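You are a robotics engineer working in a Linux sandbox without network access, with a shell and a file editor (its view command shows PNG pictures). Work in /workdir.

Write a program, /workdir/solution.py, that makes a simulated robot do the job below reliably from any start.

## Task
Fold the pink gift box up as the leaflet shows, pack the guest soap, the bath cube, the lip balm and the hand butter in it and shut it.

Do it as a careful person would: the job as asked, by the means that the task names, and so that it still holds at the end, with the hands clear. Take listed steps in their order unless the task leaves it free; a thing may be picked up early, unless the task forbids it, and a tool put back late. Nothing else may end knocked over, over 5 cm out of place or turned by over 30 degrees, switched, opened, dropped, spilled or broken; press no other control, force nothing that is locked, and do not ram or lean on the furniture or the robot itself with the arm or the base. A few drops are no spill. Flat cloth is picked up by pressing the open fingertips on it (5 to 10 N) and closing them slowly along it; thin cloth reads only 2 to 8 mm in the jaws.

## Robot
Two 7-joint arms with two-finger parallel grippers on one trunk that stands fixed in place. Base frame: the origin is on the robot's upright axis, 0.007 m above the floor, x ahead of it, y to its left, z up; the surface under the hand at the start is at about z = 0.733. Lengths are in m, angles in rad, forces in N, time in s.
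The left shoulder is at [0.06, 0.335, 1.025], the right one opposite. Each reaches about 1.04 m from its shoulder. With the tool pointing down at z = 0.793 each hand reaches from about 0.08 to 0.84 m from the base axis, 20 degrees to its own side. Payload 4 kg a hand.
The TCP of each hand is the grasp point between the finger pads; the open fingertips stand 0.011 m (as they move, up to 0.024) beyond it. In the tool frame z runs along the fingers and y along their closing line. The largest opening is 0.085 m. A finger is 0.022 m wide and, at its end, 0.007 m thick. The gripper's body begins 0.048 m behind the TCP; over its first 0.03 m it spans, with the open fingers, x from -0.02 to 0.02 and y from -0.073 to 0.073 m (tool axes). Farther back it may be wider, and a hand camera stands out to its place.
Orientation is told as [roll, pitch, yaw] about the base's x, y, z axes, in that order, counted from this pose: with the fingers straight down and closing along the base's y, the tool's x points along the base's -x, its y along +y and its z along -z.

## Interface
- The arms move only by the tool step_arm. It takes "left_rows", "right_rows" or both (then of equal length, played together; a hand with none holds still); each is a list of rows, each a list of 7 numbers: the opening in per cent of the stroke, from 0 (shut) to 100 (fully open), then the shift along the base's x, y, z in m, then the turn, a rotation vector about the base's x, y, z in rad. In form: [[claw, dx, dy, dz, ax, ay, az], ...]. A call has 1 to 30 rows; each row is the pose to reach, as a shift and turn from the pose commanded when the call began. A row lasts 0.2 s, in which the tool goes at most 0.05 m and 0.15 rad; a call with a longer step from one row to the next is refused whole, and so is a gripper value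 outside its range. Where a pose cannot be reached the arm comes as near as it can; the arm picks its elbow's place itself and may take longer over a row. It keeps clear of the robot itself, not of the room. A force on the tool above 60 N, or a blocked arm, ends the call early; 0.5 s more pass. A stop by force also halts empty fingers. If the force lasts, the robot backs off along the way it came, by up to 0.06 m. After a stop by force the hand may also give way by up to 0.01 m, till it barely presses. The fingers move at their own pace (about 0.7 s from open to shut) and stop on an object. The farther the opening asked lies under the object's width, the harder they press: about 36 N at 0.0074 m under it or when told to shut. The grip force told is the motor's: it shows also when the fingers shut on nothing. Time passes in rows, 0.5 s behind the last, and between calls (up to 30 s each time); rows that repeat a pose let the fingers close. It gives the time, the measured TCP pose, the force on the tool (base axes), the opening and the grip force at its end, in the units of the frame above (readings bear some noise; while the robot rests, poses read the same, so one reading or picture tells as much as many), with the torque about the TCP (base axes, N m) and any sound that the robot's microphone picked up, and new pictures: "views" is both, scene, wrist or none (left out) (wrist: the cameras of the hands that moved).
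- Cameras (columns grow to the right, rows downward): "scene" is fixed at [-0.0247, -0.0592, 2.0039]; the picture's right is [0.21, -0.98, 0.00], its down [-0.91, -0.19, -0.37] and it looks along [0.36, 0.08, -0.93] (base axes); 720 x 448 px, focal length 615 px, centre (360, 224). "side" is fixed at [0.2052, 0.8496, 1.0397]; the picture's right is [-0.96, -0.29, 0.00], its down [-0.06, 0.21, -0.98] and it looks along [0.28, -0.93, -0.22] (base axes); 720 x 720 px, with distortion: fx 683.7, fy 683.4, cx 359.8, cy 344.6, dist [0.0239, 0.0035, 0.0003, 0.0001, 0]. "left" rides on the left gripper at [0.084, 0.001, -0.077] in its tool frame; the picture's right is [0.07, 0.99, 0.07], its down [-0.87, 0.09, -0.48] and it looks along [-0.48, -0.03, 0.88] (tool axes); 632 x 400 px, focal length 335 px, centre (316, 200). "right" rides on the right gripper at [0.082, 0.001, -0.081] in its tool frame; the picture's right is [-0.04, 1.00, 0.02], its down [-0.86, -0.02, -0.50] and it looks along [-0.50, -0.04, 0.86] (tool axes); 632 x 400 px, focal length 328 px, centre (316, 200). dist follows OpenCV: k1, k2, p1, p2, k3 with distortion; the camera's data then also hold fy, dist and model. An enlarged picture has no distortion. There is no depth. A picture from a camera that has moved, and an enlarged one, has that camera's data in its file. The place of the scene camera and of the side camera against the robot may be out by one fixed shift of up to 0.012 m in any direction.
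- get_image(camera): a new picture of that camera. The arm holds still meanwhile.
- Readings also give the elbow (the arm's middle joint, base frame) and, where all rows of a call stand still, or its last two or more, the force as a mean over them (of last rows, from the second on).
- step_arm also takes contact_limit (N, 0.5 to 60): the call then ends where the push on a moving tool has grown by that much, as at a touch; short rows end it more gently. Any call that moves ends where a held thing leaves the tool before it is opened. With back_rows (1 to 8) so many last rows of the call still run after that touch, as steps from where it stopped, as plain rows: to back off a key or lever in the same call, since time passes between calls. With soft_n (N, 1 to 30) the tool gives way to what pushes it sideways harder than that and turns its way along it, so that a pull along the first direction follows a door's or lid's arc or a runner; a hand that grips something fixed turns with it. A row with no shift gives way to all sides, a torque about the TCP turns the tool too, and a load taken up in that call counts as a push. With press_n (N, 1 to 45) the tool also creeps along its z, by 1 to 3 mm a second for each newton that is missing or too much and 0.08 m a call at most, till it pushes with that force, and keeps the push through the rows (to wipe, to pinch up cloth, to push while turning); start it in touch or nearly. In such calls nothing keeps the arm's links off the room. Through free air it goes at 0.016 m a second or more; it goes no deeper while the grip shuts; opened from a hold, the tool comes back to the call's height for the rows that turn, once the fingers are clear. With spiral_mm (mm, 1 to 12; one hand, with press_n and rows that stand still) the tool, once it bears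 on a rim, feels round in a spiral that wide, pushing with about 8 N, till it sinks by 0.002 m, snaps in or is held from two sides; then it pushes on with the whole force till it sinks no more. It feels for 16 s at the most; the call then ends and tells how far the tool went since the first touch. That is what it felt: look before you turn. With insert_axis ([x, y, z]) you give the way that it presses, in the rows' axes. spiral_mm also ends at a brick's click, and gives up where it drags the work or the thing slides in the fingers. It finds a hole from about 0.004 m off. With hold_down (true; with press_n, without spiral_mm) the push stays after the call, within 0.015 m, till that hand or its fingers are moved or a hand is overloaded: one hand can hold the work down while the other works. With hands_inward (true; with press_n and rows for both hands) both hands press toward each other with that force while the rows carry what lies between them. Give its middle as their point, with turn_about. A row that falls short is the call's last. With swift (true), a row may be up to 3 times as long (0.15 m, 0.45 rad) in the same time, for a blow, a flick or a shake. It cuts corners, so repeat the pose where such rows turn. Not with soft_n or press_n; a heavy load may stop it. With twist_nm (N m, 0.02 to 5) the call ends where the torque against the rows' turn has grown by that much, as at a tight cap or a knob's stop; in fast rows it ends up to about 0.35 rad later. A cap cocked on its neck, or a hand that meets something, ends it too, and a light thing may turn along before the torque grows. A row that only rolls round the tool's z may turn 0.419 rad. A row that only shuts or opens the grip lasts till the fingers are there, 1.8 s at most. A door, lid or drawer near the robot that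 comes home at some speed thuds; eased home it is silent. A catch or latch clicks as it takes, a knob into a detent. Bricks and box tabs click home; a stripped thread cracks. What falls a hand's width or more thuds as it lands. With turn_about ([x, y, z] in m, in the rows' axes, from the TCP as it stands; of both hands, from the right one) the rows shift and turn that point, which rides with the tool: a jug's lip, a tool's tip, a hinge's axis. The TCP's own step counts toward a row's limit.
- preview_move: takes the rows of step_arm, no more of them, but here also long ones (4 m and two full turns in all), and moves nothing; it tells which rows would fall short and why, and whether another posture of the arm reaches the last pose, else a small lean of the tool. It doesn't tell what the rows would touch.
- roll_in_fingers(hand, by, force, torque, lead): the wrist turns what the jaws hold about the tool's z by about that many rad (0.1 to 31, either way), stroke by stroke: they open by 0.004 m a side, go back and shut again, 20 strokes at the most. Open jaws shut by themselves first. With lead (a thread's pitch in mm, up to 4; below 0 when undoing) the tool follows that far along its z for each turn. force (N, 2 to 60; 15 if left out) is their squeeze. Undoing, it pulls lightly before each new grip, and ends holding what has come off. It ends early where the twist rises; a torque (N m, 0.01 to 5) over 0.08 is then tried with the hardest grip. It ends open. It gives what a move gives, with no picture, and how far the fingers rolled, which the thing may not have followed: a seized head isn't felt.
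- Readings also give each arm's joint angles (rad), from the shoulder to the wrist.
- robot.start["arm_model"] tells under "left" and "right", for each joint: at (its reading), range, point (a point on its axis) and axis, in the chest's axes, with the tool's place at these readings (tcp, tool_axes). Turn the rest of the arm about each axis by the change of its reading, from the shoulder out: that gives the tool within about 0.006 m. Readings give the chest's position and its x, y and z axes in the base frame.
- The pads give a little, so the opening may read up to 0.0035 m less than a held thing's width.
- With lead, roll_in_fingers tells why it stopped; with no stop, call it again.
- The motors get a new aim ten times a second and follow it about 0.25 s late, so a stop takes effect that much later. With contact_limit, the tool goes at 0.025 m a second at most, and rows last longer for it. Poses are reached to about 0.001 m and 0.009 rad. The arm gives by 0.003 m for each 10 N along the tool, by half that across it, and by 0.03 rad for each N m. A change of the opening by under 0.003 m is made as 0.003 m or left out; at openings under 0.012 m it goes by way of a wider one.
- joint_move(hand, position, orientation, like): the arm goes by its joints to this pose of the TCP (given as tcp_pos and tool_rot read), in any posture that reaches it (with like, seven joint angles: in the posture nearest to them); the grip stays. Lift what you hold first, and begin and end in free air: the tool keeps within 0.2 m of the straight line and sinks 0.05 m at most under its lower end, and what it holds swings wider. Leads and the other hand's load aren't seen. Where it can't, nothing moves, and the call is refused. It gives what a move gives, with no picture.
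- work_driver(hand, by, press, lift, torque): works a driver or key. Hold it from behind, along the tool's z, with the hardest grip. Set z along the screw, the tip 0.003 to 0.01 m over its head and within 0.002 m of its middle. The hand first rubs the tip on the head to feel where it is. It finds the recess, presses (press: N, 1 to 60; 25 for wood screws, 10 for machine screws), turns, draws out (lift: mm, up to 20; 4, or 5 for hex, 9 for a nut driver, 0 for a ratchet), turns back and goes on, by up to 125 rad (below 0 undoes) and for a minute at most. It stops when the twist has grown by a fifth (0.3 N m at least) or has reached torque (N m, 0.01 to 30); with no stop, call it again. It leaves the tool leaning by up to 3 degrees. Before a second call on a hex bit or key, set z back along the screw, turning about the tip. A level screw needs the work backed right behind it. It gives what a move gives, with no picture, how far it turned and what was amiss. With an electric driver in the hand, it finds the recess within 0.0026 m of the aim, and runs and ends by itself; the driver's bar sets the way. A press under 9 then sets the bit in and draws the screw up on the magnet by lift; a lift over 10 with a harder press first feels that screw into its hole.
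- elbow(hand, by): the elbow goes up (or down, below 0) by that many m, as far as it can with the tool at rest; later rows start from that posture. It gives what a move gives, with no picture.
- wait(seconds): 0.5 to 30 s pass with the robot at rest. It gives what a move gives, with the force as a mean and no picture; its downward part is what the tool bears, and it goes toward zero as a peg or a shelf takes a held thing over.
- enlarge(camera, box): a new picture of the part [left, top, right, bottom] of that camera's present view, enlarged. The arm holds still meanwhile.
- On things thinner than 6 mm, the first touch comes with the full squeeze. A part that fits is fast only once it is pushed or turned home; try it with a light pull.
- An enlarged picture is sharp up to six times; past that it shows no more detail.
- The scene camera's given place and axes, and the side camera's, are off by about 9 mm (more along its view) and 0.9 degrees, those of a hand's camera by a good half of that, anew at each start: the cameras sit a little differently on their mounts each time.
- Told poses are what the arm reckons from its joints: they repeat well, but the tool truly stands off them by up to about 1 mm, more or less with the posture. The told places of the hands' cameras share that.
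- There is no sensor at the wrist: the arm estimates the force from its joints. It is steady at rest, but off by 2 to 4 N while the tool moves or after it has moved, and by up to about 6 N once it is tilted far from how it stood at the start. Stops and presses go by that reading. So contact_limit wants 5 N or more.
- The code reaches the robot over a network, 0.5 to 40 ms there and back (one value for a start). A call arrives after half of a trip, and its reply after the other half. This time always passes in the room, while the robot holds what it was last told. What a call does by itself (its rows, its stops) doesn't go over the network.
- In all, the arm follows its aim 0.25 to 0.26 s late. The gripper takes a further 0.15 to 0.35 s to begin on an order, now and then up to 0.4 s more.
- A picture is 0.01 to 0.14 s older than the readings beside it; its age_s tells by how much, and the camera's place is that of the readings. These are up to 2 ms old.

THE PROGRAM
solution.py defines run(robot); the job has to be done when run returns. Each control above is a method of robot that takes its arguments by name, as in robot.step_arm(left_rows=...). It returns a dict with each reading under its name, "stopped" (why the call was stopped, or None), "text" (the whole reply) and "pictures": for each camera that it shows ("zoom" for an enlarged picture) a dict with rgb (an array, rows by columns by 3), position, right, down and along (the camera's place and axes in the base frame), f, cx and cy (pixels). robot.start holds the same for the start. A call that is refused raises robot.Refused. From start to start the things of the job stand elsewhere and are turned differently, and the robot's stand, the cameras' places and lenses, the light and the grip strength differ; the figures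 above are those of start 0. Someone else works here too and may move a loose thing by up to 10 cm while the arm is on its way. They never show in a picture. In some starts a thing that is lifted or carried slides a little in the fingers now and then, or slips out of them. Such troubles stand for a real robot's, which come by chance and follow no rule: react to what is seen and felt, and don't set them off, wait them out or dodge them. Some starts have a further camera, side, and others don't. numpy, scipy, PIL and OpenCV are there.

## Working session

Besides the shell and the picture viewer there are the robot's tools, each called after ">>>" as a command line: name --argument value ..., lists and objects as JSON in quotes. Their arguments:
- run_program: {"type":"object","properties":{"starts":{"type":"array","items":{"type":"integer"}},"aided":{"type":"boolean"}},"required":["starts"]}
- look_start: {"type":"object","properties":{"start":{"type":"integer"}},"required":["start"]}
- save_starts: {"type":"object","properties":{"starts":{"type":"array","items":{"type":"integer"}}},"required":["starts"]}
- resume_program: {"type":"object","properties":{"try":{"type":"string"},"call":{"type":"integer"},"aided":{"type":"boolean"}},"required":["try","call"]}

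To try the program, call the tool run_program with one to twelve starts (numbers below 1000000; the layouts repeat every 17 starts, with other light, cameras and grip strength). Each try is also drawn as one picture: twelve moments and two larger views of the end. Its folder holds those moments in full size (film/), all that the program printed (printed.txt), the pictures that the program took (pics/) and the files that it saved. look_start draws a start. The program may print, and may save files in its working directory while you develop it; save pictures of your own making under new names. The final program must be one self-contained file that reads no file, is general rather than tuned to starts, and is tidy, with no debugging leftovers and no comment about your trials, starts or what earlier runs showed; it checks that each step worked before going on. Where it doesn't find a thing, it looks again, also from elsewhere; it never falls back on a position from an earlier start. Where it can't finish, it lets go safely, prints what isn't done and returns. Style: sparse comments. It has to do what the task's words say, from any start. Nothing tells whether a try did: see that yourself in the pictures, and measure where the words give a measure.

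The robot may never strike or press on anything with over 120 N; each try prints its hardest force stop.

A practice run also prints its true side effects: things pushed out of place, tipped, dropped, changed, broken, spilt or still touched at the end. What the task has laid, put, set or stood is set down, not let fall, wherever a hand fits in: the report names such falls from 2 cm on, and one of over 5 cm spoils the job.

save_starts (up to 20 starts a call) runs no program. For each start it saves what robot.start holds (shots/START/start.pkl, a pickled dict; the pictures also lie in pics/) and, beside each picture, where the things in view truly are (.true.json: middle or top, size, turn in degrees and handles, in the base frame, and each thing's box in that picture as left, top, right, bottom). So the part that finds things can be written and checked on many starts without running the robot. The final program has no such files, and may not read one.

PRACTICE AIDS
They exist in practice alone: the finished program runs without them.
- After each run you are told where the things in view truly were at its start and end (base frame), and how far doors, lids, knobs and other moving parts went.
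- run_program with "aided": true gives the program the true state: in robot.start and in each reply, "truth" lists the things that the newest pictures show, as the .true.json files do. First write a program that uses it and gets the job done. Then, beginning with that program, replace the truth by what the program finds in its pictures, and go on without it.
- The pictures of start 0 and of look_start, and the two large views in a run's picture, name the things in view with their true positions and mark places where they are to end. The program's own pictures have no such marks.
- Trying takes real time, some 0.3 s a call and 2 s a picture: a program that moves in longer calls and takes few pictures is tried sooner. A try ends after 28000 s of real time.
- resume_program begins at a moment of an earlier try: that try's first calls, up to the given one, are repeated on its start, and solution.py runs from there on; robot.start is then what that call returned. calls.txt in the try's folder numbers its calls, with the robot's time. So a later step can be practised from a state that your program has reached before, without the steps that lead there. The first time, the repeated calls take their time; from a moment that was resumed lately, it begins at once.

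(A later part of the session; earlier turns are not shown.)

View /tmp/m.png

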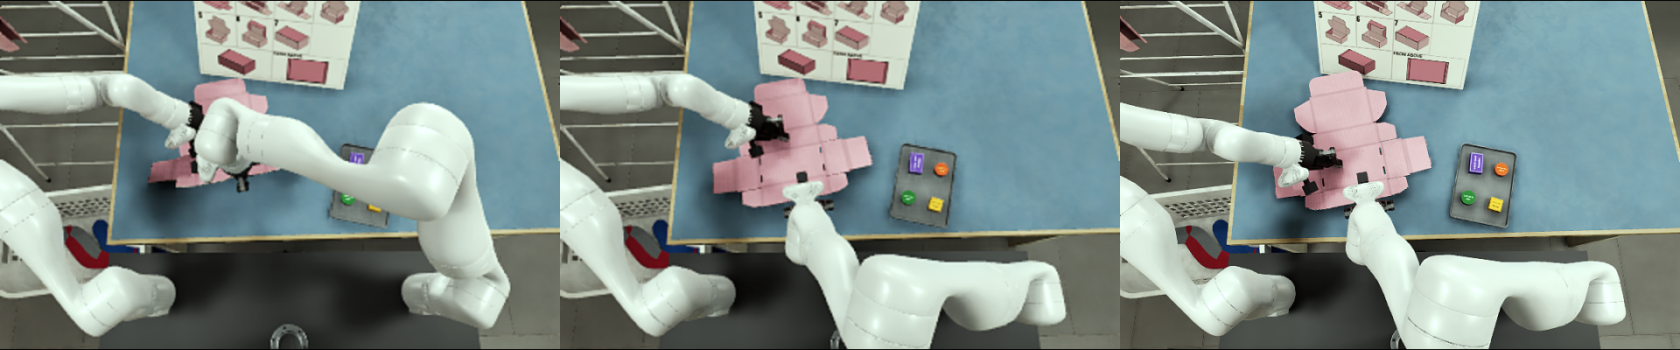

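```bash
cd /workdir/dev; ls -la; wc -l *.py; cat a_base.py
```

```text
total 132
drwxr-xr-x 2 agent agent  4096 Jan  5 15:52 .
drwxr-xr-x 8 agent agent  4096 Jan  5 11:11 ..
-rw-r--r-- 1 agent agent  8696 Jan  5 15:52 a_base.py
-rw-r--r-- 1 agent agent 19858 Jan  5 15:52 c_job.py
-rw-r--r-- 1 agent agent  6779 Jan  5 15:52 d_dev.py
-rw-r--r-- 1 agent agent   672 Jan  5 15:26 ds.py
-rw-r--r-- 1 agent agent  1058 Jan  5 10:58 e1.py
-rw-r--r-- 1 agent agent  1259 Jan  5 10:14 e2.py
-rw-r--r-- 1 agent agent   520 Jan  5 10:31 e3.py
-rw-r--r-- 1 agent agent   510 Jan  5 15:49 elb.py
-rw-r--r-- 1 agent agent   162 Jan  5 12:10 flt.sh
-rw-r--r-- 1 agent agent  1179 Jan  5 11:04 geo.py
-rwxr-xr-x 1 agent agent    54 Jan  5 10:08 last.sh
-rw-r--r-- 1 agent agent   793 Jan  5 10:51 lay.py
-rw-r--r-- 1 agent agent  4439 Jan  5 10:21 lib0.py
-rwxr-xr-x 1 agent agent   274 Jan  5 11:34 mk.sh
-rw-r--r-- 1 agent agent   954 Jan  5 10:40 mont.py
-rwxr-xr-x 1 agent agent    84 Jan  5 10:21 out.sh
-rw-r--r-- 1 agent agent   730 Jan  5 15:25 roll.py
-rw-r--r-- 1 agent agent  1024 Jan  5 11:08 rs.py
-rw-r--r-- 1 agent agent 11485 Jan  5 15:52 sim.py
-rw-r--r-- 1 agent agent   335 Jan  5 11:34 st.py
-rw-r--r-- 1 agent agent   876 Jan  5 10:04 util.py
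  197 a_base.py
  402 c_job.py
  110 d_dev.py
   10 ds.py
   22 e1.py
   21 e2.py
   13 e3.py
   10 elb.py
   20 geo.py
   12 lay.py
   81 lib0.py
   17 mont.py
   14 roll.py
   18 rs.py
  131 sim.py
    6 st.py
   20 util.py
 1104 total
"""Folds the pink gift box, packs the four gifts and shuts the lid.

Lengths are in mm and angles in degrees. The box frame has its origin on the table under the
middle of the box's floor, x along the box to the right, y toward the lid and z up.
"""
import re

import cv2
import numpy as np
from scipy.spatial.transform import Rotation

SIDE = {'left': -1, 'right': 1}
OTHER = {'left': 'right', 'right': 'left'}
TOOL_DOWN = np.diag([-1., 1., -1.])
CARD = 3.0
SLOTS = {'guest soap': (33, 25), 'bath cube': (36, -19), 'lip balm': (-38, -19), 'hand butter': (-40, 25)}
HARDEST_AIMS = (('right', -17, -10, 177, 30, 34), ('right', 241, -6, 45, 42, 0), ('right', 105, 237, 18, 55, 0),
                ('right', 30, -39, 113, 0, -7), ('right', 120, 15, 16, 40, -14), ('left', 120, 15, 16, 40, -14),
                ('left', 75, 18, 16, 15, -14), ('left', 160, 110, 130, 60, 0))
WALL_FOOT = np.array([90.8, 1.5])


class Failed(Exception):
    pass


def vec(*a):
    return np.array(a, float)


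def rot(x=0., y=0., z=0.):
    return cv2.Rodrigues(np.radians(vec(x, y, z)))[0]


def polar(r, a):
    return r * vec(np.cos(np.radians(a)), np.sin(np.radians(a)))


def wrap(a, period=360):
    return (a + period / 2) % period - period / 2


def span(a, b, step):
    return np.linspace(a, b, int(np.ceil(abs(b - a) / step)) + 1)


def make_panels():
    """name: (parent, point on the crease, axis of the crease, outline on the flat blank)"""
    def whole(half):
        return half + [(-x, y) for x, y in half[::-1]]

    panels = {
        'floor': (None, (0, 0), (0, 0), whole([(90.8, -54), (90.8, 54)])),
        'front wall': ('floor', (0, -54), (-1, 0), whole([(4, -101.7), (9, -106), (10.5, -111.4),
                                                          (87.5, -111.4), (87.5, -54)])),
        'back wall': ('floor', (0, 54), (1, 0), whole([(87.5, 54), (87.5, 112)])),
        'lid': ('back wall', (0, 112), (1, 0), whole([(79.5, 112), (79.5, 216.3)])),
        'tuck flap': ('lid', (0, 216.3), (1, 0), whole([(74.5, 216.3), (74.5, 247), (72, 257),
                                                        (63.5, 265.5), (53, 268)])),
    }
    ear = [(87.5, 56.5), (133, 56.5), (136.5, 60.5), (136.5, 93), (112, 106.5), (87.5, 109)]
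    wing = [(79.5, 114), (88, 115.7), (103, 125), (116, 140.5), (128, 159.5), (128, 193), (79.5, 209.5)]
    for side, s in SIDE.items():
        for name, parent, at, outline in (
                ('front ear', 'front wall', 87.5, [(x, -y) for x, y in ear[::-1]]),
                ('back ear', 'back wall', 87.5, ear),
                ('lid wing', 'lid', 79.5, wing),
                ('outer wall', 'floor', 90.8, [(90.8, -55), (148.7, -55.3), (148.7, 55.3), (90.8, 55)]),
                ('wall top', side + ' outer wall', 148.7, [(148.7, -51), (155.5, -51), (155.5, 51), (148.7, 51)]),
                ('inner wall', side + ' wall top', 155.5, [(155.5, -51), (210.7, -48), (210.7, 48), (155.5, 51)])):
            panels[f'{side} {name}'] = (parent, (s * at, 0), (0, -s), [(s * x, y) for x, y in outline[::s]])
    return panels


PANELS = make_panels()


def tip_offset(gap):
    """How far the fingertips stand beyond the TCP at this opening."""
    return np.sqrt(57.5 ** 2 - (gap / 2 - 5.7) ** 2) - 33


def finger_standoff(end, angle):
    """From the middle of the shut fingertips to the middle of a wall they touch; 180 is square on."""
    corners = ((6.5, 0), (13, 6)) if end > 0 else ((11, 0),)
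    return CARD / 2 + max(corner @ polar(1, 90 - angle) for corner in np.array(corners))


def tool_pose(aim):
    """An aim is fingertip x, y, z, lean of the wrist along x and y, yaw and gap, in the base frame."""
    axes = rot(-aim[4], aim[3]) @ rot(z=aim[5]) @ TOOL_DOWN
    return aim[:3] - axes[:, 2] * tip_offset(aim[6]), axes


def raised(aim, by):
    return aim + vec(0, 0, by, 0, 0, 0, 0)


def reach_margin(hand, aim):
    """Roughly how many mm the arm has to spare at this aim, before its elbow or wrist is at an end."""
    place, axes = tool_pose(aim)
    line = place - 309.5 * axes[:, 2] - (60, -335 * SIDE[hand], 1025)
    length = np.linalg.norm(line)
    line /= length
    up = vec(0, 0, 1) - line[2] * line
    bend = np.arccos(np.clip((length ** 2 + 314.4 ** 2 - 420.8 ** 2) / (2 * length * 314.4), -1, 1))
    forearm = np.cos(bend) * line - np.sin(bend) * up / np.linalg.norm(up)
    return min(length - 245, 730 - length, 4 * (117 - np.degrees(np.arccos(forearm @ axes[:, 2]))))


def turn_between(a, b):
    return Rotation.from_matrix(b @ a.T).as_rotvec()


class Arms:
    def __init__(self, robot):
        self.robot = robot
        self.reading = robot.start
        self.aim = {h: self.measured(h, vec(0, 0, 0, 0, 0, 0, 85)) for h in SIDE}
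        self.clicks = 0

    def measured(self, hand, near=None):
        """The aim at which the hand stands, with the gap and the winding of the aim `near`."""
        near = self.aim[hand] if near is None else near
        turn = Rotation.from_euler('xyz', self.reading[hand + '_tool_rot']).as_matrix()
        up = turn[:, 2]
        lean = up[:2] * np.degrees(np.arccos(np.clip(up[2], -1, 1))) / max(np.hypot(*up[:2]), 1e-9)
        flat = rot(lean[1], -lean[0]) @ turn
        yaw = near[5] + wrap(np.degrees(np.arctan2(flat[1, 0], flat[0, 0])) - near[5])
        tip = 1000 * vec(*self.reading[hand + '_tcp_pos']) - up * tip_offset(near[6])
        return np.r_[tip, lean, yaw, near[6]]

    def gap(self, hand):
        return max(0., 1000 * self.reading[hand + '_finger_gap'])

    def force(self, hand):
        return vec(*self.reading[hand + '_wrist_force'])

    def move(self, ways, step=45., hold=0, carrying=False, **options):
        """Leads each hand through its list of aims, at most `step` mm a row; tells what stopped it."""
        ways = {h: np.reshape(way, (-1, 7)) for h, way in ways.items()}
        goals = [{h: way[min(i, len(way) - 1)] for h, way in ways.items()} for i in range(max(map(len, ways.values())))]
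        goals += goals[-1:] * hold
        for _ in range(12):
            rows = self.rows_through(goals, step)[:30]
            call = {}
            for h in ways:
                place, axes = tool_pose(self.aim[h])
                call[h + '_rows'] = [np.r_[goals[i][h][6] / .85, (tool_pose(row[h])[0] - place) / 1000,
                                           turn_between(axes, tool_pose(row[h])[1])].tolist() for i, row in rows]
            self.note(self.robot.step_arm(**call, **options))
            stop, short = self.reading['stopped'], 'out of reach' in self.reading['text']
            ended = re.search(r'row (\d+)', stop or '')
            i, row = rows[int(ended[1]) - 1 if ended else -1]
            for h in ways:
                self.aim[h] = self.measured(h, row[h]) if stop or short else row[h].copy()
            if short and max(np.linalg.norm((self.aim[h] - rows[-1][1][h])[:6]) for h in ways) > 5:
                return 'out of reach'
            if stop and (carrying or 'left the tool' not in stop):
                return stop
            goals = goals[i + (row is goals[i] and not stop):]
            if not goals:
                return None
        return 'no headway'

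    def rows_through(self, goals, step):
        rows, now = [], self.aim
        for i, goal in enumerate(goals):
            count = 1
            for h in goal:
                shift, turn = np.linalg.norm((goal[h] - now[h])[:6].reshape(2, 3), axis=1)
                reach = abs(tip_offset(goal[h][6]) - tip_offset(now[h][6]))
                count = max(count, shift / step, turn / 8.3, (shift + reach + .45 * turn) / 49)
            count = int(np.ceil(count - 1e-6))
            rows += [(i, {h: now[h] + (goal[h] - now[h]) * k / count for h in goal}) for k in range(1, count)]
            rows.append((i, goal))
            now = goal
        return rows

    def unwind(self, hand, aim):
        """Goes to the aim by the joints, into the posture with the elbow up and out."""
        place, axes = tool_pose(aim)
        angles = Rotation.from_matrix(axes @ TOOL_DOWN).as_euler('xyz')
        self.note(self.robot.joint_move(hand=hand, position=(place / 1000).tolist(), orientation=angles.tolist(),
                                        like=[-.5, .4, -.8, 1.7, .3, 1.3, 1.2]))
        self.aim[hand] = self.measured(hand, aim)

    def lift_elbow(self, hand):
        if self.reading[hand + '_elbow'][2] < .97:
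            self.note(self.robot.elbow(hand=hand, by=.12))

    def wait(self, seconds):
        self.note(self.robot.wait(seconds=seconds))

    def note(self, reading):
        self.reading = reading
        self.clicks += sum(line.count('click') for line in reading['text'].splitlines() if 'heard' in line)
```

```bash
cd /workdir/dev; cat c_job.py
```

```text
class Job:
    def __init__(self, robot):
        self.robot = robot
        self.arms = Arms(robot)
        self.origin = np.zeros(3)
        self.yaw = -90.
        self.angle = dict.fromkeys(PANELS, 0.)

    def at(self, hand, x, y, z, out=0., back=0., spin=0., gap=0., point=(0, 0, 0)):
        """The aim that puts `point` (from the fingertips, hand upright) at a place in the box frame.

        x and the lean `out` count toward the hand's own side; `spin` turns its camera inward.
        """
        s = SIDE[hand]
        tip = vec(s * x, y, z) - rot(-back, s * out) @ (vec(*point) * (s, 1, 1))
        frame = rot(z=self.yaw)
        lean = frame @ vec(s * out, back, 0)
        return np.r_[self.origin + frame @ tip, lean[:2], self.yaw + 90 - s * spin, gap]

    def shifted(self, hand, x=0., y=0., z=0., gap=None):
        aim = self.arms.aim[hand].copy()
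        aim[:3] += rot(z=self.yaw) @ vec(SIDE[hand] * x, y, z)
        if gap is not None:
            aim[6] = gap
        return aim

    def tip(self, hand):
        return rot(z=-self.yaw) @ (self.arms.measured(hand)[:3] - self.origin)

    def go(self, hand, *aims, **options):
        self.both(**{hand: aims}, **options)

    def both(self, **options):
        ways = {h: options.pop(h) for h in SIDE if h in options}
        stop = self.arms.move(ways, **options)
        if stop:
            raise Failed(f'an arm was stopped: {stop}')

    def lookout(self, hand):
        return self.at(hand, 170, -10, 175, 42, 0, 90, 60)

    def stand_back(self, hand, *way):
        self.go(hand, *way, self.lookout(hand))

    def press(self, hand, x, y, force, out=35, back=0, step=10):
        self.go(hand, self.at(hand, x, y, CARD + 2.5 - .42 * force, out, back), step=step)

    def touch(self, hand, aim):
        """Lowers the hand toward the aim till it meets something; gives the height of its fingertips."""
        if 'force' not in (self.arms.move({hand: aim}, step=2.5, contact_limit=6) or ''):
            raise Failed('the table was not felt where the cameras show it')
        return self.arms.measured(hand)[2]

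    def park(self):
        """Takes both hands to the sides, where their cameras overlook the table."""
        aims = {h: vec(410, 170 - 300 * s, 1000, 0, -35 * s, -90 * s, 85) for h, s in SIDE.items()}
        for hand in sorted(SIDE, key=lambda h: SIDE[h] * self.arms.aim[h][1]):
            if self.arms.reading[hand + '_joint angles'][6] < 0:
                self.arms.unwind(hand, aims[hand])
            else:
                self.go(hand, aims[hand])

    def drag_blank(self, place, yaw):
        """Slides the flat blank with a fingertip of each hand."""
        origin, start = self.origin.copy(), self.yaw
        ways = {h: [] for h in SIDE}
        for part in np.linspace(0, 1, 7):
            self.origin[:2] = origin[:2] + min(1, 2 * part) * (place - origin[:2])
            self.yaw = start + part * (yaw - start)
            for h in SIDE:
                ways[h].append(self.at(h, 120, 0, CARD, spin=60))
        for h, s in SIDE.items():
            way = ways[h] = np.array(ways[h])
            way[:, 3:5] = max(((x, -s * y) for x in range(-20, 31, 10) for y in (5, 15, 25, 35)), key=lambda lean: min(
                60, *[reach_margin(h, np.r_[aim[:3], lean, aim[5:]]) for aim in way]) - np.hypot(lean[0], lean[1] + s * 15))
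            way[:, 2] += [abs(tool_pose(aim)[1][2, :2]) @ (11, 6.5) for aim in way]
        self.both(**{h: raised(ways[h][0], 60) for h in SIDE})
        self.both(**{h: raised(ways[h][0], 18) for h in SIDE}, step=25)
        felt = {h: self.touch(h, raised(ways[h][0], -15)) - ways[h][0, 2] for h in SIDE}
        self.origin[2] += np.mean(list(felt.values()))
        self.both(**{h: raised(ways[h], felt[h] - 9) for h in SIDE}, step=12)
        self.both(**{h: [raised(ways[h][-1], 50), self.lookout(h)] for h in SIDE})

    def front_edge(self, angle, bite, above=0.):
        """The right hand's aim with the inner edge of a pad against the blank's front edge."""
        y, z = polar(165.4 - bite, angle)
        return self.at('right', 30, 54 - y, z + above - .3, 0, -7, 90, 30, point=(0, -15, 0))

    def feel_table(self):
        self.go('right', self.front_edge(0, -9, 10), step=25)
        return self.touch('right', self.front_edge(0, -9, -12)) - self.origin[2] - 2.6

    def break_back_crease(self):
        """Lifts the front half by its edge, so that it stays a little off the table."""
        self.both(left=self.at('left', 0, 84, 40, 35, 8), right=self.front_edge(0, -9, 50))
        table = self.feel_table()
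        self.go('left', self.at('left', 0, 84, 12, 35, 8), step=20)
        self.press('left', 0, 84, 22, back=8)
        self.go('right', self.front_edge(0, -8, table), self.front_edge(0, 10, table), step=5)
        self.go('right', *[self.front_edge(a, 10, table) for a in (1, 3, *span(6, 46, 5))], step=15)
        self.arms.wait(2.5)
        self.go('right', *[self.front_edge(a, b) for a, b in ((38, 10), (30, 9), (24, 6), (22, -14))], step=15)
        self.go('right', self.at('right', 30, -125, 70, 0, -15, 180))
        self.look('floor')

    def behind_wall(self, end, angle, radius, x, out, lean):
        """The right hand's aim with its fingertips on the outside of the front (end -1) or back (1) wall."""
        y, z = vec(54, 1.5) + polar(radius, angle) + polar(finger_standoff(end, angle + lean), angle - 90)
        return self.at('right', x, end * y, z, out, end * lean, 90 if end > 0 else 180)

    def overfold_wall(self, end, x, out, lean, goal):
        """Presses a wall that lies at 128 degrees on to `goal` and lets its crease set."""
        angle = 128.
        for _ in range(20):
            force = np.linalg.norm(self.arms.force('right'))
            y, z = polar(np.clip(min(.9 * (goal - angle), .6 * (30 - force)), 0, 12), angle + 88)
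            self.go('right', self.shifted('right', y=end * y, z=z), step=6)
            y, z = self.tip('right')[1:] * (end, 1) - (54, 1.5)
            radius = np.hypot(y, z)
            angle = np.degrees(np.arctan2(z, y) + np.arcsin(finger_standoff(end, goal + lean) / radius))
            if angle > goal - 1:
                break
        self.go('right', self.behind_wall(end, goal + 5, radius, x, out, lean))
        self.arms.wait(7)

    def raise_front_wall(self):
        def under(angle, bite):
            y, z = polar(57.4 - bite, angle)
            return self.at('right', 30, -54 - y, z, 0, -22, 180, point=(0, 11, 12))

        self.go('right', under(26, -22), under(25, 8), step=15)
        self.go('left', self.at('left', 0, 84, 45, 35), self.at('left', 30, 15, 40, 35), step=25)
        self.press('left', 30, 15, 28, step=6)
        self.go('right', *[under(a, np.interp(a, (25, 50), (10, 6))) for a in span(25, 60, 8)], step=8)
        self.angle['floor'] = 0.
        self.look('front wall', 'back wall')
        arc = [self.behind_wall(-1, a, 46, 30, 0, 22) for a in span(65, 128, 10)]
        self.go('right', *arc, step=10)
        self.overfold_wall(-1, 30, 0, 22, 147)
        self.go('right', *arc[:2:-1], self.at('right', 30, -88, 52, 0, -18, 180), step=10)
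        self.stand_back('right', self.shifted('right', z=60))
        self.go('left', self.shifted('left', z=30), self.at('left', 138, 0, 20, 42))
        self.press('left', 138, 0, 32, 42)
        self.look('front wall', 'back wall')

    def raise_back_wall(self):
        def flap(angle, x=52):
            return self.behind_wall(1, angle, 184, x, 55, 0)

        self.go('right', flap(32, 105), flap(8, 105))
        rise = [flap(a) for a in span(8, 130, 7)]
        slide = [self.behind_wall(1, a, r, 0, 26, 18) for a, r in ((130, 184), (127, 100), (126, 45))]
        self.go('right', *rise, step=24)
        self.go('right', *slide, step=20)
        self.overfold_wall(1, 0, 26, 18, 151)
        self.go('right', *slide[::-1], step=15)
        self.go('right', *rise[:7:-1], step=24)
        self.stand_back('right', self.shifted('right', x=120))
        self.look('back wall')

    def pinch_front_wall(self, hand, z=22):
        y = -54 - 35 / np.tan(np.radians(self.angle['front wall']))
        self.go(hand, self.at(hand, 75, y, 85, 28, 0, 90, 30), hold=1)
        self.go(hand, self.at(hand, 40, y, z, 28, 0, 90, 30), step=20)
        self.go(hand, self.at(hand, 40, -54, z, 28, 0, 90, 0), hold=4)
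        self.go(hand, self.shifted(hand, z=-2))
        self.look('front wall')

    def let_front_wall_go(self, hand):
        self.go(hand, self.shifted(hand, z=3, gap=30), hold=3)
        self.stand_back(hand, self.at(hand, 70, -54, 85, 28, 0, 90, 30), self.at(hand, 130, -54, 130, 35, 0, 90, 30))

    def fold_front_ear(self, hand):
        arc = [self.at(hand, *(vec(87.5, -54) + polar(40, a)), 22, 8, np.interp(a, (-65, 30), (10, 0)))
               for a in span(-65, 140, 15)]
        self.go(hand, self.at(hand, 130, -80, 100, 8, 10), raised(arc[0], 50))
        self.go(hand, *arc, step=15)
        self.arms.wait(6)
        self.go(hand, *arc[:7:-1], step=15)
        self.go(hand, self.shifted(hand, x=15, z=60))

    def fold_back_ear(self, hand):
        push = [self.at(hand, *(vec(87.5, 55) + polar(42, -a)), np.interp(a, (0, 50), (18, 22)), 52, 5,
                        point=(-6.5, -11, 0)) for a in span(-45, 50, 15)]
        self.go(hand, self.at(hand, 175, 30, 50, 48), self.at(hand, 165, 105, 25, 52, 5), push[0])
        self.go(hand, *push, self.at(hand, 110, 21, 17, 48, -8), step=15)
        arc = [self.at(hand, *(vec(87.5, 54) + polar(38, -a)), 16, out, -14)
               for a, out in ((70, 40), (90, 25), (110, 15), (130, 10), (143, 10))]
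        self.go(hand, *arc, step=12)
        self.arms.wait(6)
        self.go(hand, *arc[::-1], self.at(hand, 120, 15, 16, 40, -14), step=15)
        self.stand_back(hand, self.at(hand, 190, 0, 60, 40))
        self.look('back wall', hand + ' front ear', hand + ' back ear')

    def right_back_wall(self, hand):
        """Stands the back wall upright again with the tuck flap between the open fingers."""
        def fork(y, x=52):
            return self.at(hand, x, y, 184, 55, 0, 90, 80)

        now = self.on_lid(0, 0, 22)[0]
        self.go(hand, fork(now, 150), fork(now, 100))
        self.go(hand, fork(now), fork(-12), step=20)
        self.arms.wait(3)
        self.go(hand, fork(20), step=8)
        self.go(hand, fork(80), fork(90), fork(94), fork(97), step=25)
        self.stand_back(hand, fork(75), fork(75, 150))
        self.look('back wall')

    def finger(self, hand, place, out, gap):
        """The aim that puts the back of the inner finger at this x and z."""
        return self.at(hand, place[0], -6, place[1], out, 0, 0, gap, point=(-gap / 2 - 8, 0, 0))

    def sweep(self, hand, start, end, gap):
        return [self.finger(hand, WALL_FOOT + polar(101, a), 42, gap) for a in span(start, end, 8)]

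    def lift_side(self, hand):
        """Gets a finger under the side panel; while that lies flat, the other hand tips the box up."""
        holder = OTHER[hand]
        if self.angle[hand + ' outer wall'] < 25:
            grip = self.arms.aim[holder].copy()
            self.both(**{hand: [self.finger(hand, (235, 50), 42, 0), self.finger(hand, (230, 13), 42, 0)],
                         holder: self.at(holder, 40, -54, 33, 33, 0, 90)})
            self.go(hand, self.finger(hand, (196, 13), 42, 0), step=15)
            self.go(holder, grip)
        else:
            self.go(hand, self.finger(hand, (225, 130), 35, 0), self.finger(hand, (220, 30), 42, 0))
        self.go(hand, *self.sweep(hand, 10, 45, 0), step=15)
        self.look(hand + ' outer wall')

    def crease_side(self, hand):
        self.go(hand, *self.sweep(hand, 45, 93, 0), *self.sweep(hand, 85, 30, 0), step=15)
        self.stand_back(hand, self.finger(hand, (220, 70), 35, 0), self.finger(hand, (220, 130), 35, 0))
        self.look(hand + ' outer wall')

    def jaws(self, hand, z, gap, out):
        """The aim with the outer pad against the side wall."""
        return self.at(hand, 93, -6, z + 37, out, gap=gap, point=(gap / 2, 0, 37))

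    def roll_side(self, hand):
        """Rolls the side over the ears and draws its inner wall up to the slots."""
        self.go(hand, *self.sweep(hand, 45, 88, 32), step=15)
        over = ((105, 41, 36), (120, 39, 30), (140, 37, 24), (160, 34, 16), (184, 32, 10))
        self.go(hand, *[self.finger(hand, vec(87, 59.4) + polar(r, a), out, 34) for a, r, out in over], step=10)
        self.arms.wait(6)
        self.go(hand, self.finger(hand, (54, 40), 3, 34), self.finger(hand, (54, 26), 0, 34),
                self.jaws(hand, 14, 37, -8), step=7)
        self.arms.clicks = 0
        for gap, out in ((30, -6.5), (24, -4.5), (18, -2), (13, 0)):
            self.go(hand, self.jaws(hand, 15, gap, out), hold=2)
        self.seat_tabs(hand)

    def seat_tabs(self, hand):
        for gap, out in ((9, 0), (5, -2), (0, -3)):
            self.go(hand, self.jaws(hand, 14, gap, out), hold=5)
            self.go(hand, self.jaws(hand, 7, gap, out), step=3)
            if self.arms.clicks >= 2:
                break
        self.go(hand, self.at(hand, 87, -6, 12, gap=30), hold=3)
        self.go(hand, self.at(hand, 87, -6, 75, gap=30))
        self.go(hand, self.at(hand, 87, -6, 73, 15, point=(5, 0, 0)), hold=2)
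        self.go(hand, self.at(hand, 87, -6, 52, 15, point=(5, 0, 0)), step=5)

    def hold_box(self, hand):
        """Lays the fingers on top of a finished side, clear of the lid's way."""
        self.go(hand, self.at(hand, 120, -15, 110, 70, 0, 90), self.at(hand, 87.5, -15, 80, 80, 0, 90), hold=1)
        self.go(hand, self.at(hand, 87.5, -15, 59.5, 80, 0, 90), step=4)
        self.look()

    def fold_sides(self):
        self.stand_back('left', self.shifted('left', z=80))
        for hand in ('right', 'left'):
            self.pinch_front_wall(OTHER[hand])
            self.fold_front_ear(hand)
            self.fold_back_ear(hand)
            if hand == 'right':
                self.let_front_wall_go('left')
                self.look('front wall')
        self.right_back_wall('left')
        self.lift_side('left')
        self.crease_side('left')
        self.let_front_wall_go('right')
        self.look('front wall')
        self.pinch_front_wall('left')
        self.lift_side('right')
        self.roll_side('right')
        self.let_front_wall_go('left')
        self.look()
        self.lift_side('left')
        self.roll_side('left')
        self.both(**{h: [self.shifted(h, z=50), self.lookout(h)] for h in SIDE})
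        self.look()

    def pack(self, name):
        x, y = SLOTS[name]
        self.go('right', self.over_tray())
        gift = self.find_gift(name)
        grip = np.r_[gift.place, gift.foot + 9.5, polar(-14, gift.yaw), gift.yaw, gift.width + 16]
        self.go('right', raised(grip, 130), raised(grip, 45))
        gift = self.find_gift(name)
        grip[:2] = gift.place
        self.go('right', raised(grip, 45), grip, step=15)
        self.go('right', self.shifted('right', gap=gift.width - 4), hold=4)
        width = self.arms.gap('right')

        def slot(z):
            return self.at('right', x, y, CARD + 9.5 + .09 * width + z, -10 * np.sign(x), -14, 0, gift.width - 4)

        over = self.at('right', 150, -10, 88, 0, -14, 0, gift.width - 4)
        self.go('right', self.shifted('right', z=40), over, slot(72), step=35)
        self.look()
        self.go('right', slot(12), step=15)
        self.go('right', slot(0), step=4)
        self.go('right', self.shifted('right', gap=width + 7), hold=3)
        self.go('right', self.shifted('right', x=-4 * np.sign(x), y=-3, z=22), step=10)
        self.go('right', self.at('right', 0, 0, 110, 0, -14, 0, 60))
        self.look()
        self.stand_back('right', self.at('right', 120, -30, 150, 20, -14, 0, 60))
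        self.look()

    def on_lid(self, lid, flap, along, off=0.):
        """y and z of the place `along` the tuck flap from its crease and `off` its middle, outward."""
        turn = self.angle['back wall'] + lid
        hinge = vec(54, 1.5) + polar(58, self.angle['back wall'])
        return hinge + polar(104.3, turn) + polar(along, turn + flap) + polar(off, turn + flap - 90)

    def fold_tuck_flap(self, goal=125):
        def grip(flap, gap, x=58):
            return self.at('right', x, *self.on_lid(2, flap, 36), 90, 0, 358 - self.angle['back wall'] - flap, gap)

        self.go('right', self.at('right', 170, 20, 200, 70, 0, 200, 40), grip(0, 40, 150))
        self.go('right', grip(0, 40), step=25)
        self.go('right', grip(0, 6), hold=4)
        for part in np.array_split(span(0, goal, 8), 3):
            self.arms.lift_elbow('right')
            self.go('right', *[grip(a, 6) for a in part])
        self.arms.wait(6)
        self.go('right', *[grip(a, 6) for a in span(goal, 68, 8)])
        self.go('right', grip(68, 20), hold=2)
        self.stand_back('right', grip(68, 20, 160))
        self.look('tuck flap')

    def fold_wing(self, hand, gap=12):
        def fork(angle):
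            x, y = vec(79.5, 57) + polar(41, -angle)
            back = np.interp(angle, (30, 60, 90), (13, 6.5, 0))
            return self.at(hand, x, y, 110, 60, 0, 90, 56, point=(-11, -28 - back, 0))

        self.go(hand, self.at(hand, 160, 110, 130, 60, 0, 90, 56), fork(-20))
        self.go(hand, *[fork(a) for a in span(-20, 135, 12)], step=15)
        self.go(hand, self.at(hand, 50, 59, 110, 60, 0, 90, gap, point=(-11, gap / 2, 0)), hold=3, step=5)
        self.arms.wait(6)
        self.go(hand, fork(135), hold=2)
        self.go(hand, fork(110), fork(85), self.at(hand, 150, 40, 130, 60, 0, 90, 56), step=15)
        self.stand_back(hand)
        self.look(hand + ' lid wing')

    def lower_lid(self):
        def behind(lid):
            off = finger_standoff(1, self.angle['back wall'] + lid + 8)
            return self.at('right', 10, *self.on_lid(lid, 0, -20, off), 28, 8, 90, point=(11, 0, 0))

        self.go('right', self.at('right', 130, 100, 180, 35, 5, 90), behind(-12))
        self.go('right', *[behind(a) for a in (*span(-12, 54, 10), *span(46, 14, 8))], step=15)
        self.stand_back('right', self.shifted('right', z=40))
        self.look('lid', 'tuck flap')

    def on_corner(self, lid, flap, above=0.):
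        """The right hand's aim with one fingertip on the lid and the other on the tuck flap."""
        front, rear = self.on_lid(lid, flap, 27, 1.5), self.on_lid(lid, 0, -22, 1.5)
        y, z = rear - front
        middle = (front + rear) / 2 + polar(above, 65 + lid)
        out = np.interp(lid, (31, 56), (30, 12))
        return self.at('right', -10, *middle, out, -np.degrees(np.arctan2(z, y)), 90, np.hypot(y, z), point=(8, 0, 0))

    def tuck_lid_in(self, flap=113):
        self.go('right', self.on_corner(30, 45, 35) + vec(0, -60, 15, 0, 0, 0, 0), self.on_corner(30, 45, 30))
        self.go('right', self.on_corner(31, 65), self.on_corner(45, 90), self.on_corner(56, flap), step=5)
        self.go('right', *[self.on_corner(a, flap) for a in span(56, 71, 3)])
        self.go('right', self.on_corner(75, 80), self.on_corner(80, 30), step=3)
        self.go('right', self.on_corner(84, 0), self.on_corner(94, 0), step=3)
        self.arms.wait(8)
        self.go('right', self.on_corner(84, 0), step=2)
        self.stand_back('right', self.shifted('right', z=70))
        self.look('lid')

    def shut(self):
        self.pinch_front_wall('left', 38)
        self.fold_tuck_flap()
        self.fold_wing('right')
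        self.let_front_wall_go('left')
        self.look()
        self.pinch_front_wall('right', 38)
        self.fold_wing('left')
        self.let_front_wall_go('right')
        self.look()
        self.hold_box('left')
        self.lower_lid()
        self.tuck_lid_in()
        self.stand_back('left', self.shifted('left', x=5, z=30))
        self.look('lid')
```

```bash
cd /workdir/dev; cat d_dev.py; cat mk.sh; cat ds.py; cat util.py; cat out.sh last.sh flt.sh
```

```text
import time
def fm(v): return '['+' '.join('%.0f'%x for x in v)+']'
def short(n): return ''.join('G' if w=='wing' else w[0] for w in n.split())
class Dev(Job):
    verbose=True
    def __init__(s,robot):
        Job.__init__(s,robot); s.T={}; s.rec=[]; s.shown={}; s.note(robot.start); s.sim=type(robot).__name__=='Sim'
        st=globals().get('STATE')
        if st:
            s.origin=vec(*st['origin']); s.yaw=st['yaw']; s.angle=st['angle']; s.shown=st['shown']; s.arms.aim={h:vec(*a) for h,a in st['aim'].items()}
            s.T={**st['T'],**s.T}
        mv,wt=s.arms.move,s.arms.wait
        def move(ways,*a,**k):
            if s.sim:
                import sys
                f=sys._getframe(1)
                while f.f_code.co_name in ('go','both','press','stand_back'): f=f.f_back
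                for h,w in ways.items():
                    for q in np.reshape(w,(-1,7)): s.rec.append((f.f_code.co_name,h,np.r_[rot(z=-s.yaw)@(q[:3]-s.origin),(rot(z=-s.yaw)@np.r_[q[3:5],0])[:2],q[6]]*(SIDE[h],1,1,SIDE[h],1,1)))
                    m=min(reach_margin(h,q+(-14,41,-7,0,0,0,0)) for q in np.reshape(w,(-1,7)))
                    if m<25 and s.verbose: print('REACH',h,round(m))
            r=mv(ways,*a,**k); s.log(ways); return r
        def wait(t): wt(t); s.log({})
        s.arms.move,s.arms.wait=move,wait
    def note(s,r):
        for t in r.get('truth') or []: s.T[t['name'].replace('pink gift box ','')]=t
    def log(s,hs):
        import sys
        r=s.arms.reading; s.note(r); B=rot(z=s.yaw).T; o=[]
        f=sys._getframe(2)
        while f.f_code.co_name in ('go','both','press','stand_back'): f=f.f_back
        for h in hs:
            e=B@(s.arms.measured(h)-s.arms.aim[h])[:3]; F=B@s.arms.force(h); ea=(s.arms.measured(h)-s.arms.aim[h])[3:6]
            if abs(e).max()>3.2 or abs(F).max()>6.5: o.append(f'{h[0].upper()}e{fm(e)}F{fm(F)}')
            if abs(ea).max()>2.5: o.append(f'{h[0].upper()}rot{fm(ea)}')
            if abs(s.arms.gap(h)-s.arms.aim[h][6])>4.7: o.append(f'{h[0].upper()}gap{s.arms.gap(h):.1f}')
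        b=s.T.get('pink gift box')
        if b:
            v=np.r_[B@(vec(*b['centre'])*1000-s.origin)-(0,0,1.5),b['yaw']-s.yaw,b['tilt']]
            if abs(v).max()>1.6: o.append('box'+fm(v))
        for n,t in s.T.items():
            if 'now' in t and abs(t['now']-s.shown.get(n,0))>1.4: s.shown[n]=t['now']; o.append('%s=%.0f'%(short(n),t['now']))
        if s.sim:
            o.append('| '+' '.join('%s:%.0f'%kv for kv in s.robot.cont.items() if kv[1]>.15)); s.robot.cont={}
            if s.robot.film: s.robot.snap('%s %d'%(r['t'],f.f_lineno),**s.robot.view)
        o+=[l[:160] for l in r['text'].split('\n') if l and not l.startswith(('t:','left_','right_','chest','left joints allow','right joints allow'))]
        if not s.sim:
            import json
            open('states.txt','a').write(json.dumps(dict(t=r['t'],fn=f.f_code.co_name,q={h:r[h+'_joint angles'] for h in SIDE},el={h:r[h+'_elbow'] for h in SIDE},origin=list(s.origin),yaw=s.yaw,angle=s.angle,shown=s.shown,aim={h:list(a) for h,a in s.arms.aim.items()},T={n:{k:v for k,v in t.items() if k in ('centre','yaw','tilt','now','size','foot_top_z')} for n,t in s.T.items()}),default=float)+'\n')
        if s.arms.clicks!=getattr(s,'cl',0): s.cl=s.arms.clicks; o.append('clicks=%d'%s.cl)
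        if s.verbose and o: s.say(r['t'],f.f_code.co_name[-6:],*o)
    def say(s,*o): print(*o,file=None if s.sim else open('log.txt','a'))
    def locate(s,*a,**k):
        if 'pink gift box' not in s.T: s.note(s.robot.get_image(camera='scene'))
        b=s.T['pink gift box']; z=s.origin[2] or b['foot_top_z'][0]*1000-(0 if s.sim else .5)
        if b['tilt']<3: s.origin=vec(b['centre'][0]*1000,b['centre'][1]*1000,z); s.yaw=b['yaw']
        for n in PANELS:
            if n in s.T: s.angle[n]=s.T[n]['now']
    def look(s,*a):
        if not s.sim:
            import pickle
            P={}
            for c in ('left','right'):
                r=s.robot.get_image(camera=c); s.note(r); P[c]=r['pictures'][c]
            s.dump('look',P,r,a)
        s.locate()
    def dump(s,kind,P,r,a):
        import pickle,sys
        s.nd=getattr(s,'nd',0)+1
        P={c:dict(p,rgb=cv2.imencode('.png',np.asarray(p['rgb'],np.uint8))[1]) for c,p in P.items()}
        pickle.dump(dict(kind=kind,fn=sys._getframe(2).f_code.co_name,P=P,r={k:v for k,v in s.arms.reading.items() if k not in ('pictures','arm_model','truth')},a=a,T=dict(s.T),seen=[t['name'] for t in r.get('truth') or []],origin=s.origin,yaw=s.yaw,angle=dict(s.angle),aim=dict(s.arms.aim)),open('d%03d.pkl'%s.nd,'wb'))
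    def find_gift(s,name):
        import types
        r=s.robot.get_image(camera='right'); s.note(r)
        if not s.sim: s.dump('gift',r['pictures'],r,(name,))
        t=s.T[name]; sz=[1000*v for v in t['size']]
        if name=='guest soap': yaw=wrap(t['yaw']+(90 if sz[0]>sz[1] else 0)+90,180)-90
        elif name=='bath cube': yaw=wrap(t['yaw']+130,90)-130
        else: yaw=-90
        return types.SimpleNamespace(place=vec(*t['centre'][:2])*1000,foot=t['foot_top_z'][0]*1000,yaw=yaw,width=max(sz[:2]))
    def over_tray(s): return np.r_[s.tray+(0,-40),s.origin[2]+150,0,-25,-90,70]
    def full(s):
        if s.sim: return
        P={}
        for c in ('left','right','scene'):
            r=s.robot.get_image(camera=c); s.note(r); P[c]=r['pictures'][c]
        s.dump('full',P,r,())
    def views(s):
        for h in SIDE:
            for y,spin in ((-10,0),(110,180)):
                s.go(h,max((s.at(h,70,y,140,o,0,spin,60) for o in (10,20,30,40)),key=lambda a:min(40,reach_margin(h,a))))
                if not s.sim: r=s.robot.get_image(camera=h); s.dump('cal',r['pictures'],r,())
            s.stand_back(h)
    def all(s):
        if not s.sim: s.park()
        s.full(); s.locate(); yaw=s.yaw; s.yaw=-90
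        s.both(**{h:s.lookout(h) for h in SIDE}); s.yaw=yaw; s.full(); s.locate()
        s.tray=np.mean([s.T[n]['centre'][:2] for n in SLOTS if n in s.T],0)*1000; t=s.tray[1]
        o,yw=s.origin.copy(),s.yaw; p=vec(max(s.origin[0]-25,372),t+355); s.origin=np.r_[p,o[2]]
        def ease(a):
            s.yaw=a; return min(reach_margin(q[0],s.at(*q)) for q in HARDEST_AIMS)
        a=max((-90,-93,-96,-99),key=ease); s.say('target',p,a,ease(a)); s.origin,s.yaw=o,yw
        z=o[2]; s.drag_blank(p,a); s.say('felt',s.origin[2]-z); s.origin[2]=z; s.full(); s.locate(); s.views()
        s.break_back_crease(); s.raise_front_wall(); s.raise_back_wall(); s.fold_sides()
        s.rest()
    def rest(s):
        for n in SLOTS: s.pack(n)
        s.full(); s.shut(); s.full()
        print([(n[-4:],(rot(z=-s.yaw)@(vec(*s.T[n]['centre'])*1000-s.origin)).round().tolist()) for n in SLOTS],*['%s=%.0f'%(short(n),t['now']) for n,t in s.T.items() if 'now' in t])
#!/bin/bash
# mk.sh 'body of run' [TRY CALL]
cd /workdir/dev; { cat a_base.py; [ -f b_eyes.py ] && cat b_eyes.py; cat c_job.py d_dev.py; python3 st.py $2 $3; echo; echo "def run(robot):"; echo "$1" | sed 's/^/    /'; } > ../solution.py; python3 -m py_compile ../solution.py
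import pickle,glob,numpy as np,cv2
def dload(f):
    d=pickle.load(open(f,'rb'))
    for p in d['P'].values(): p['rgb']=cv2.imdecode(p['rgb'],1)
    return d
def sheet(ims,cols,path='/tmp/m.png',w=None):
    w=w or min(720,1896//cols); ims=[cv2.resize(i,(w,i.shape[0]*w//i.shape[1]),interpolation=cv2.INTER_AREA) for i in ims]; h=max(i.shape[0] for i in ims)
    ims=[np.pad(i,((0,h-i.shape[0]),(0,0),(0,0))) for i in ims]; ims+=[ims[0]*0]*(-len(ims)%cols)
    cv2.imwrite(path,np.vstack([np.hstack(ims[i:i+cols]) for i in range(0,len(ims),cols)])[...,::-1])
def label(im,t): im=np.ascontiguousarray(im).copy(); cv2.putText(im,str(t),(4,18),0,.6,(255,255,0),2); return im
import json, numpy as np, cv2
from PIL import Image
def load(path):
    d=json.load(open(path.replace('.png','.json')))
    d={k:(np.array(v) if isinstance(v,list) else v) for k,v in d.items()}
    d['rgb']=np.array(Image.open(path).convert('RGB'))
    return d
def proj(c,P):
    d=np.asarray(P)-c['position']
    z=d@c['along']; x=d@c['right']/z; y=d@c['down']/z
    if 'dist' in c:
        k1,k2,p1,p2,k3=c['dist']; r2=x*x+y*y; g=1+k1*r2+k2*r2**2+k3*r2**3
        x,y=x*g+2*p1*x*y+p2*(r2+2*x*x),y*g+p1*(r2+2*y*y)+2*p2*x*y
    return np.stack([c['cx']+c['f']*x,c['cy']+c.get('fy',c['f'])*y],-1)
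def rect(c,o,ex,ey,xr,yr,res):
    xs=np.arange(xr[0],xr[1],res); ys=np.arange(yr[1],yr[0],-res)
    X,Y=np.meshgrid(xs,ys)
    P=np.array(o)+X[...,None]*ex+Y[...,None]*ey
    uv=proj(c,P).astype(np.float32)-0.5
    return cv2.remap(c['rgb'],uv[...,0],uv[...,1],cv2.INTER_CUBIC)
#!/bin/bash
cd /workdir; date; d=$(dev/last.sh); head -c -${1:-1700} $d/printed.txt
#!/bin/bash
ls -d /workdir/runs/* | sort -V | tail -1
sed 's/[LR]pad.fw:[0-9]*//; s/ [lr][fb]e.[lr][a-z]*:[0-9]\b//g; s/ [A-Za-z]*\/[A-Za-z]*:[0-3]\b//g; s/  */ /g' | grep -v '^[0-9.]* [a-z_>]* \(box[^]]*] \)\?| *$'
```

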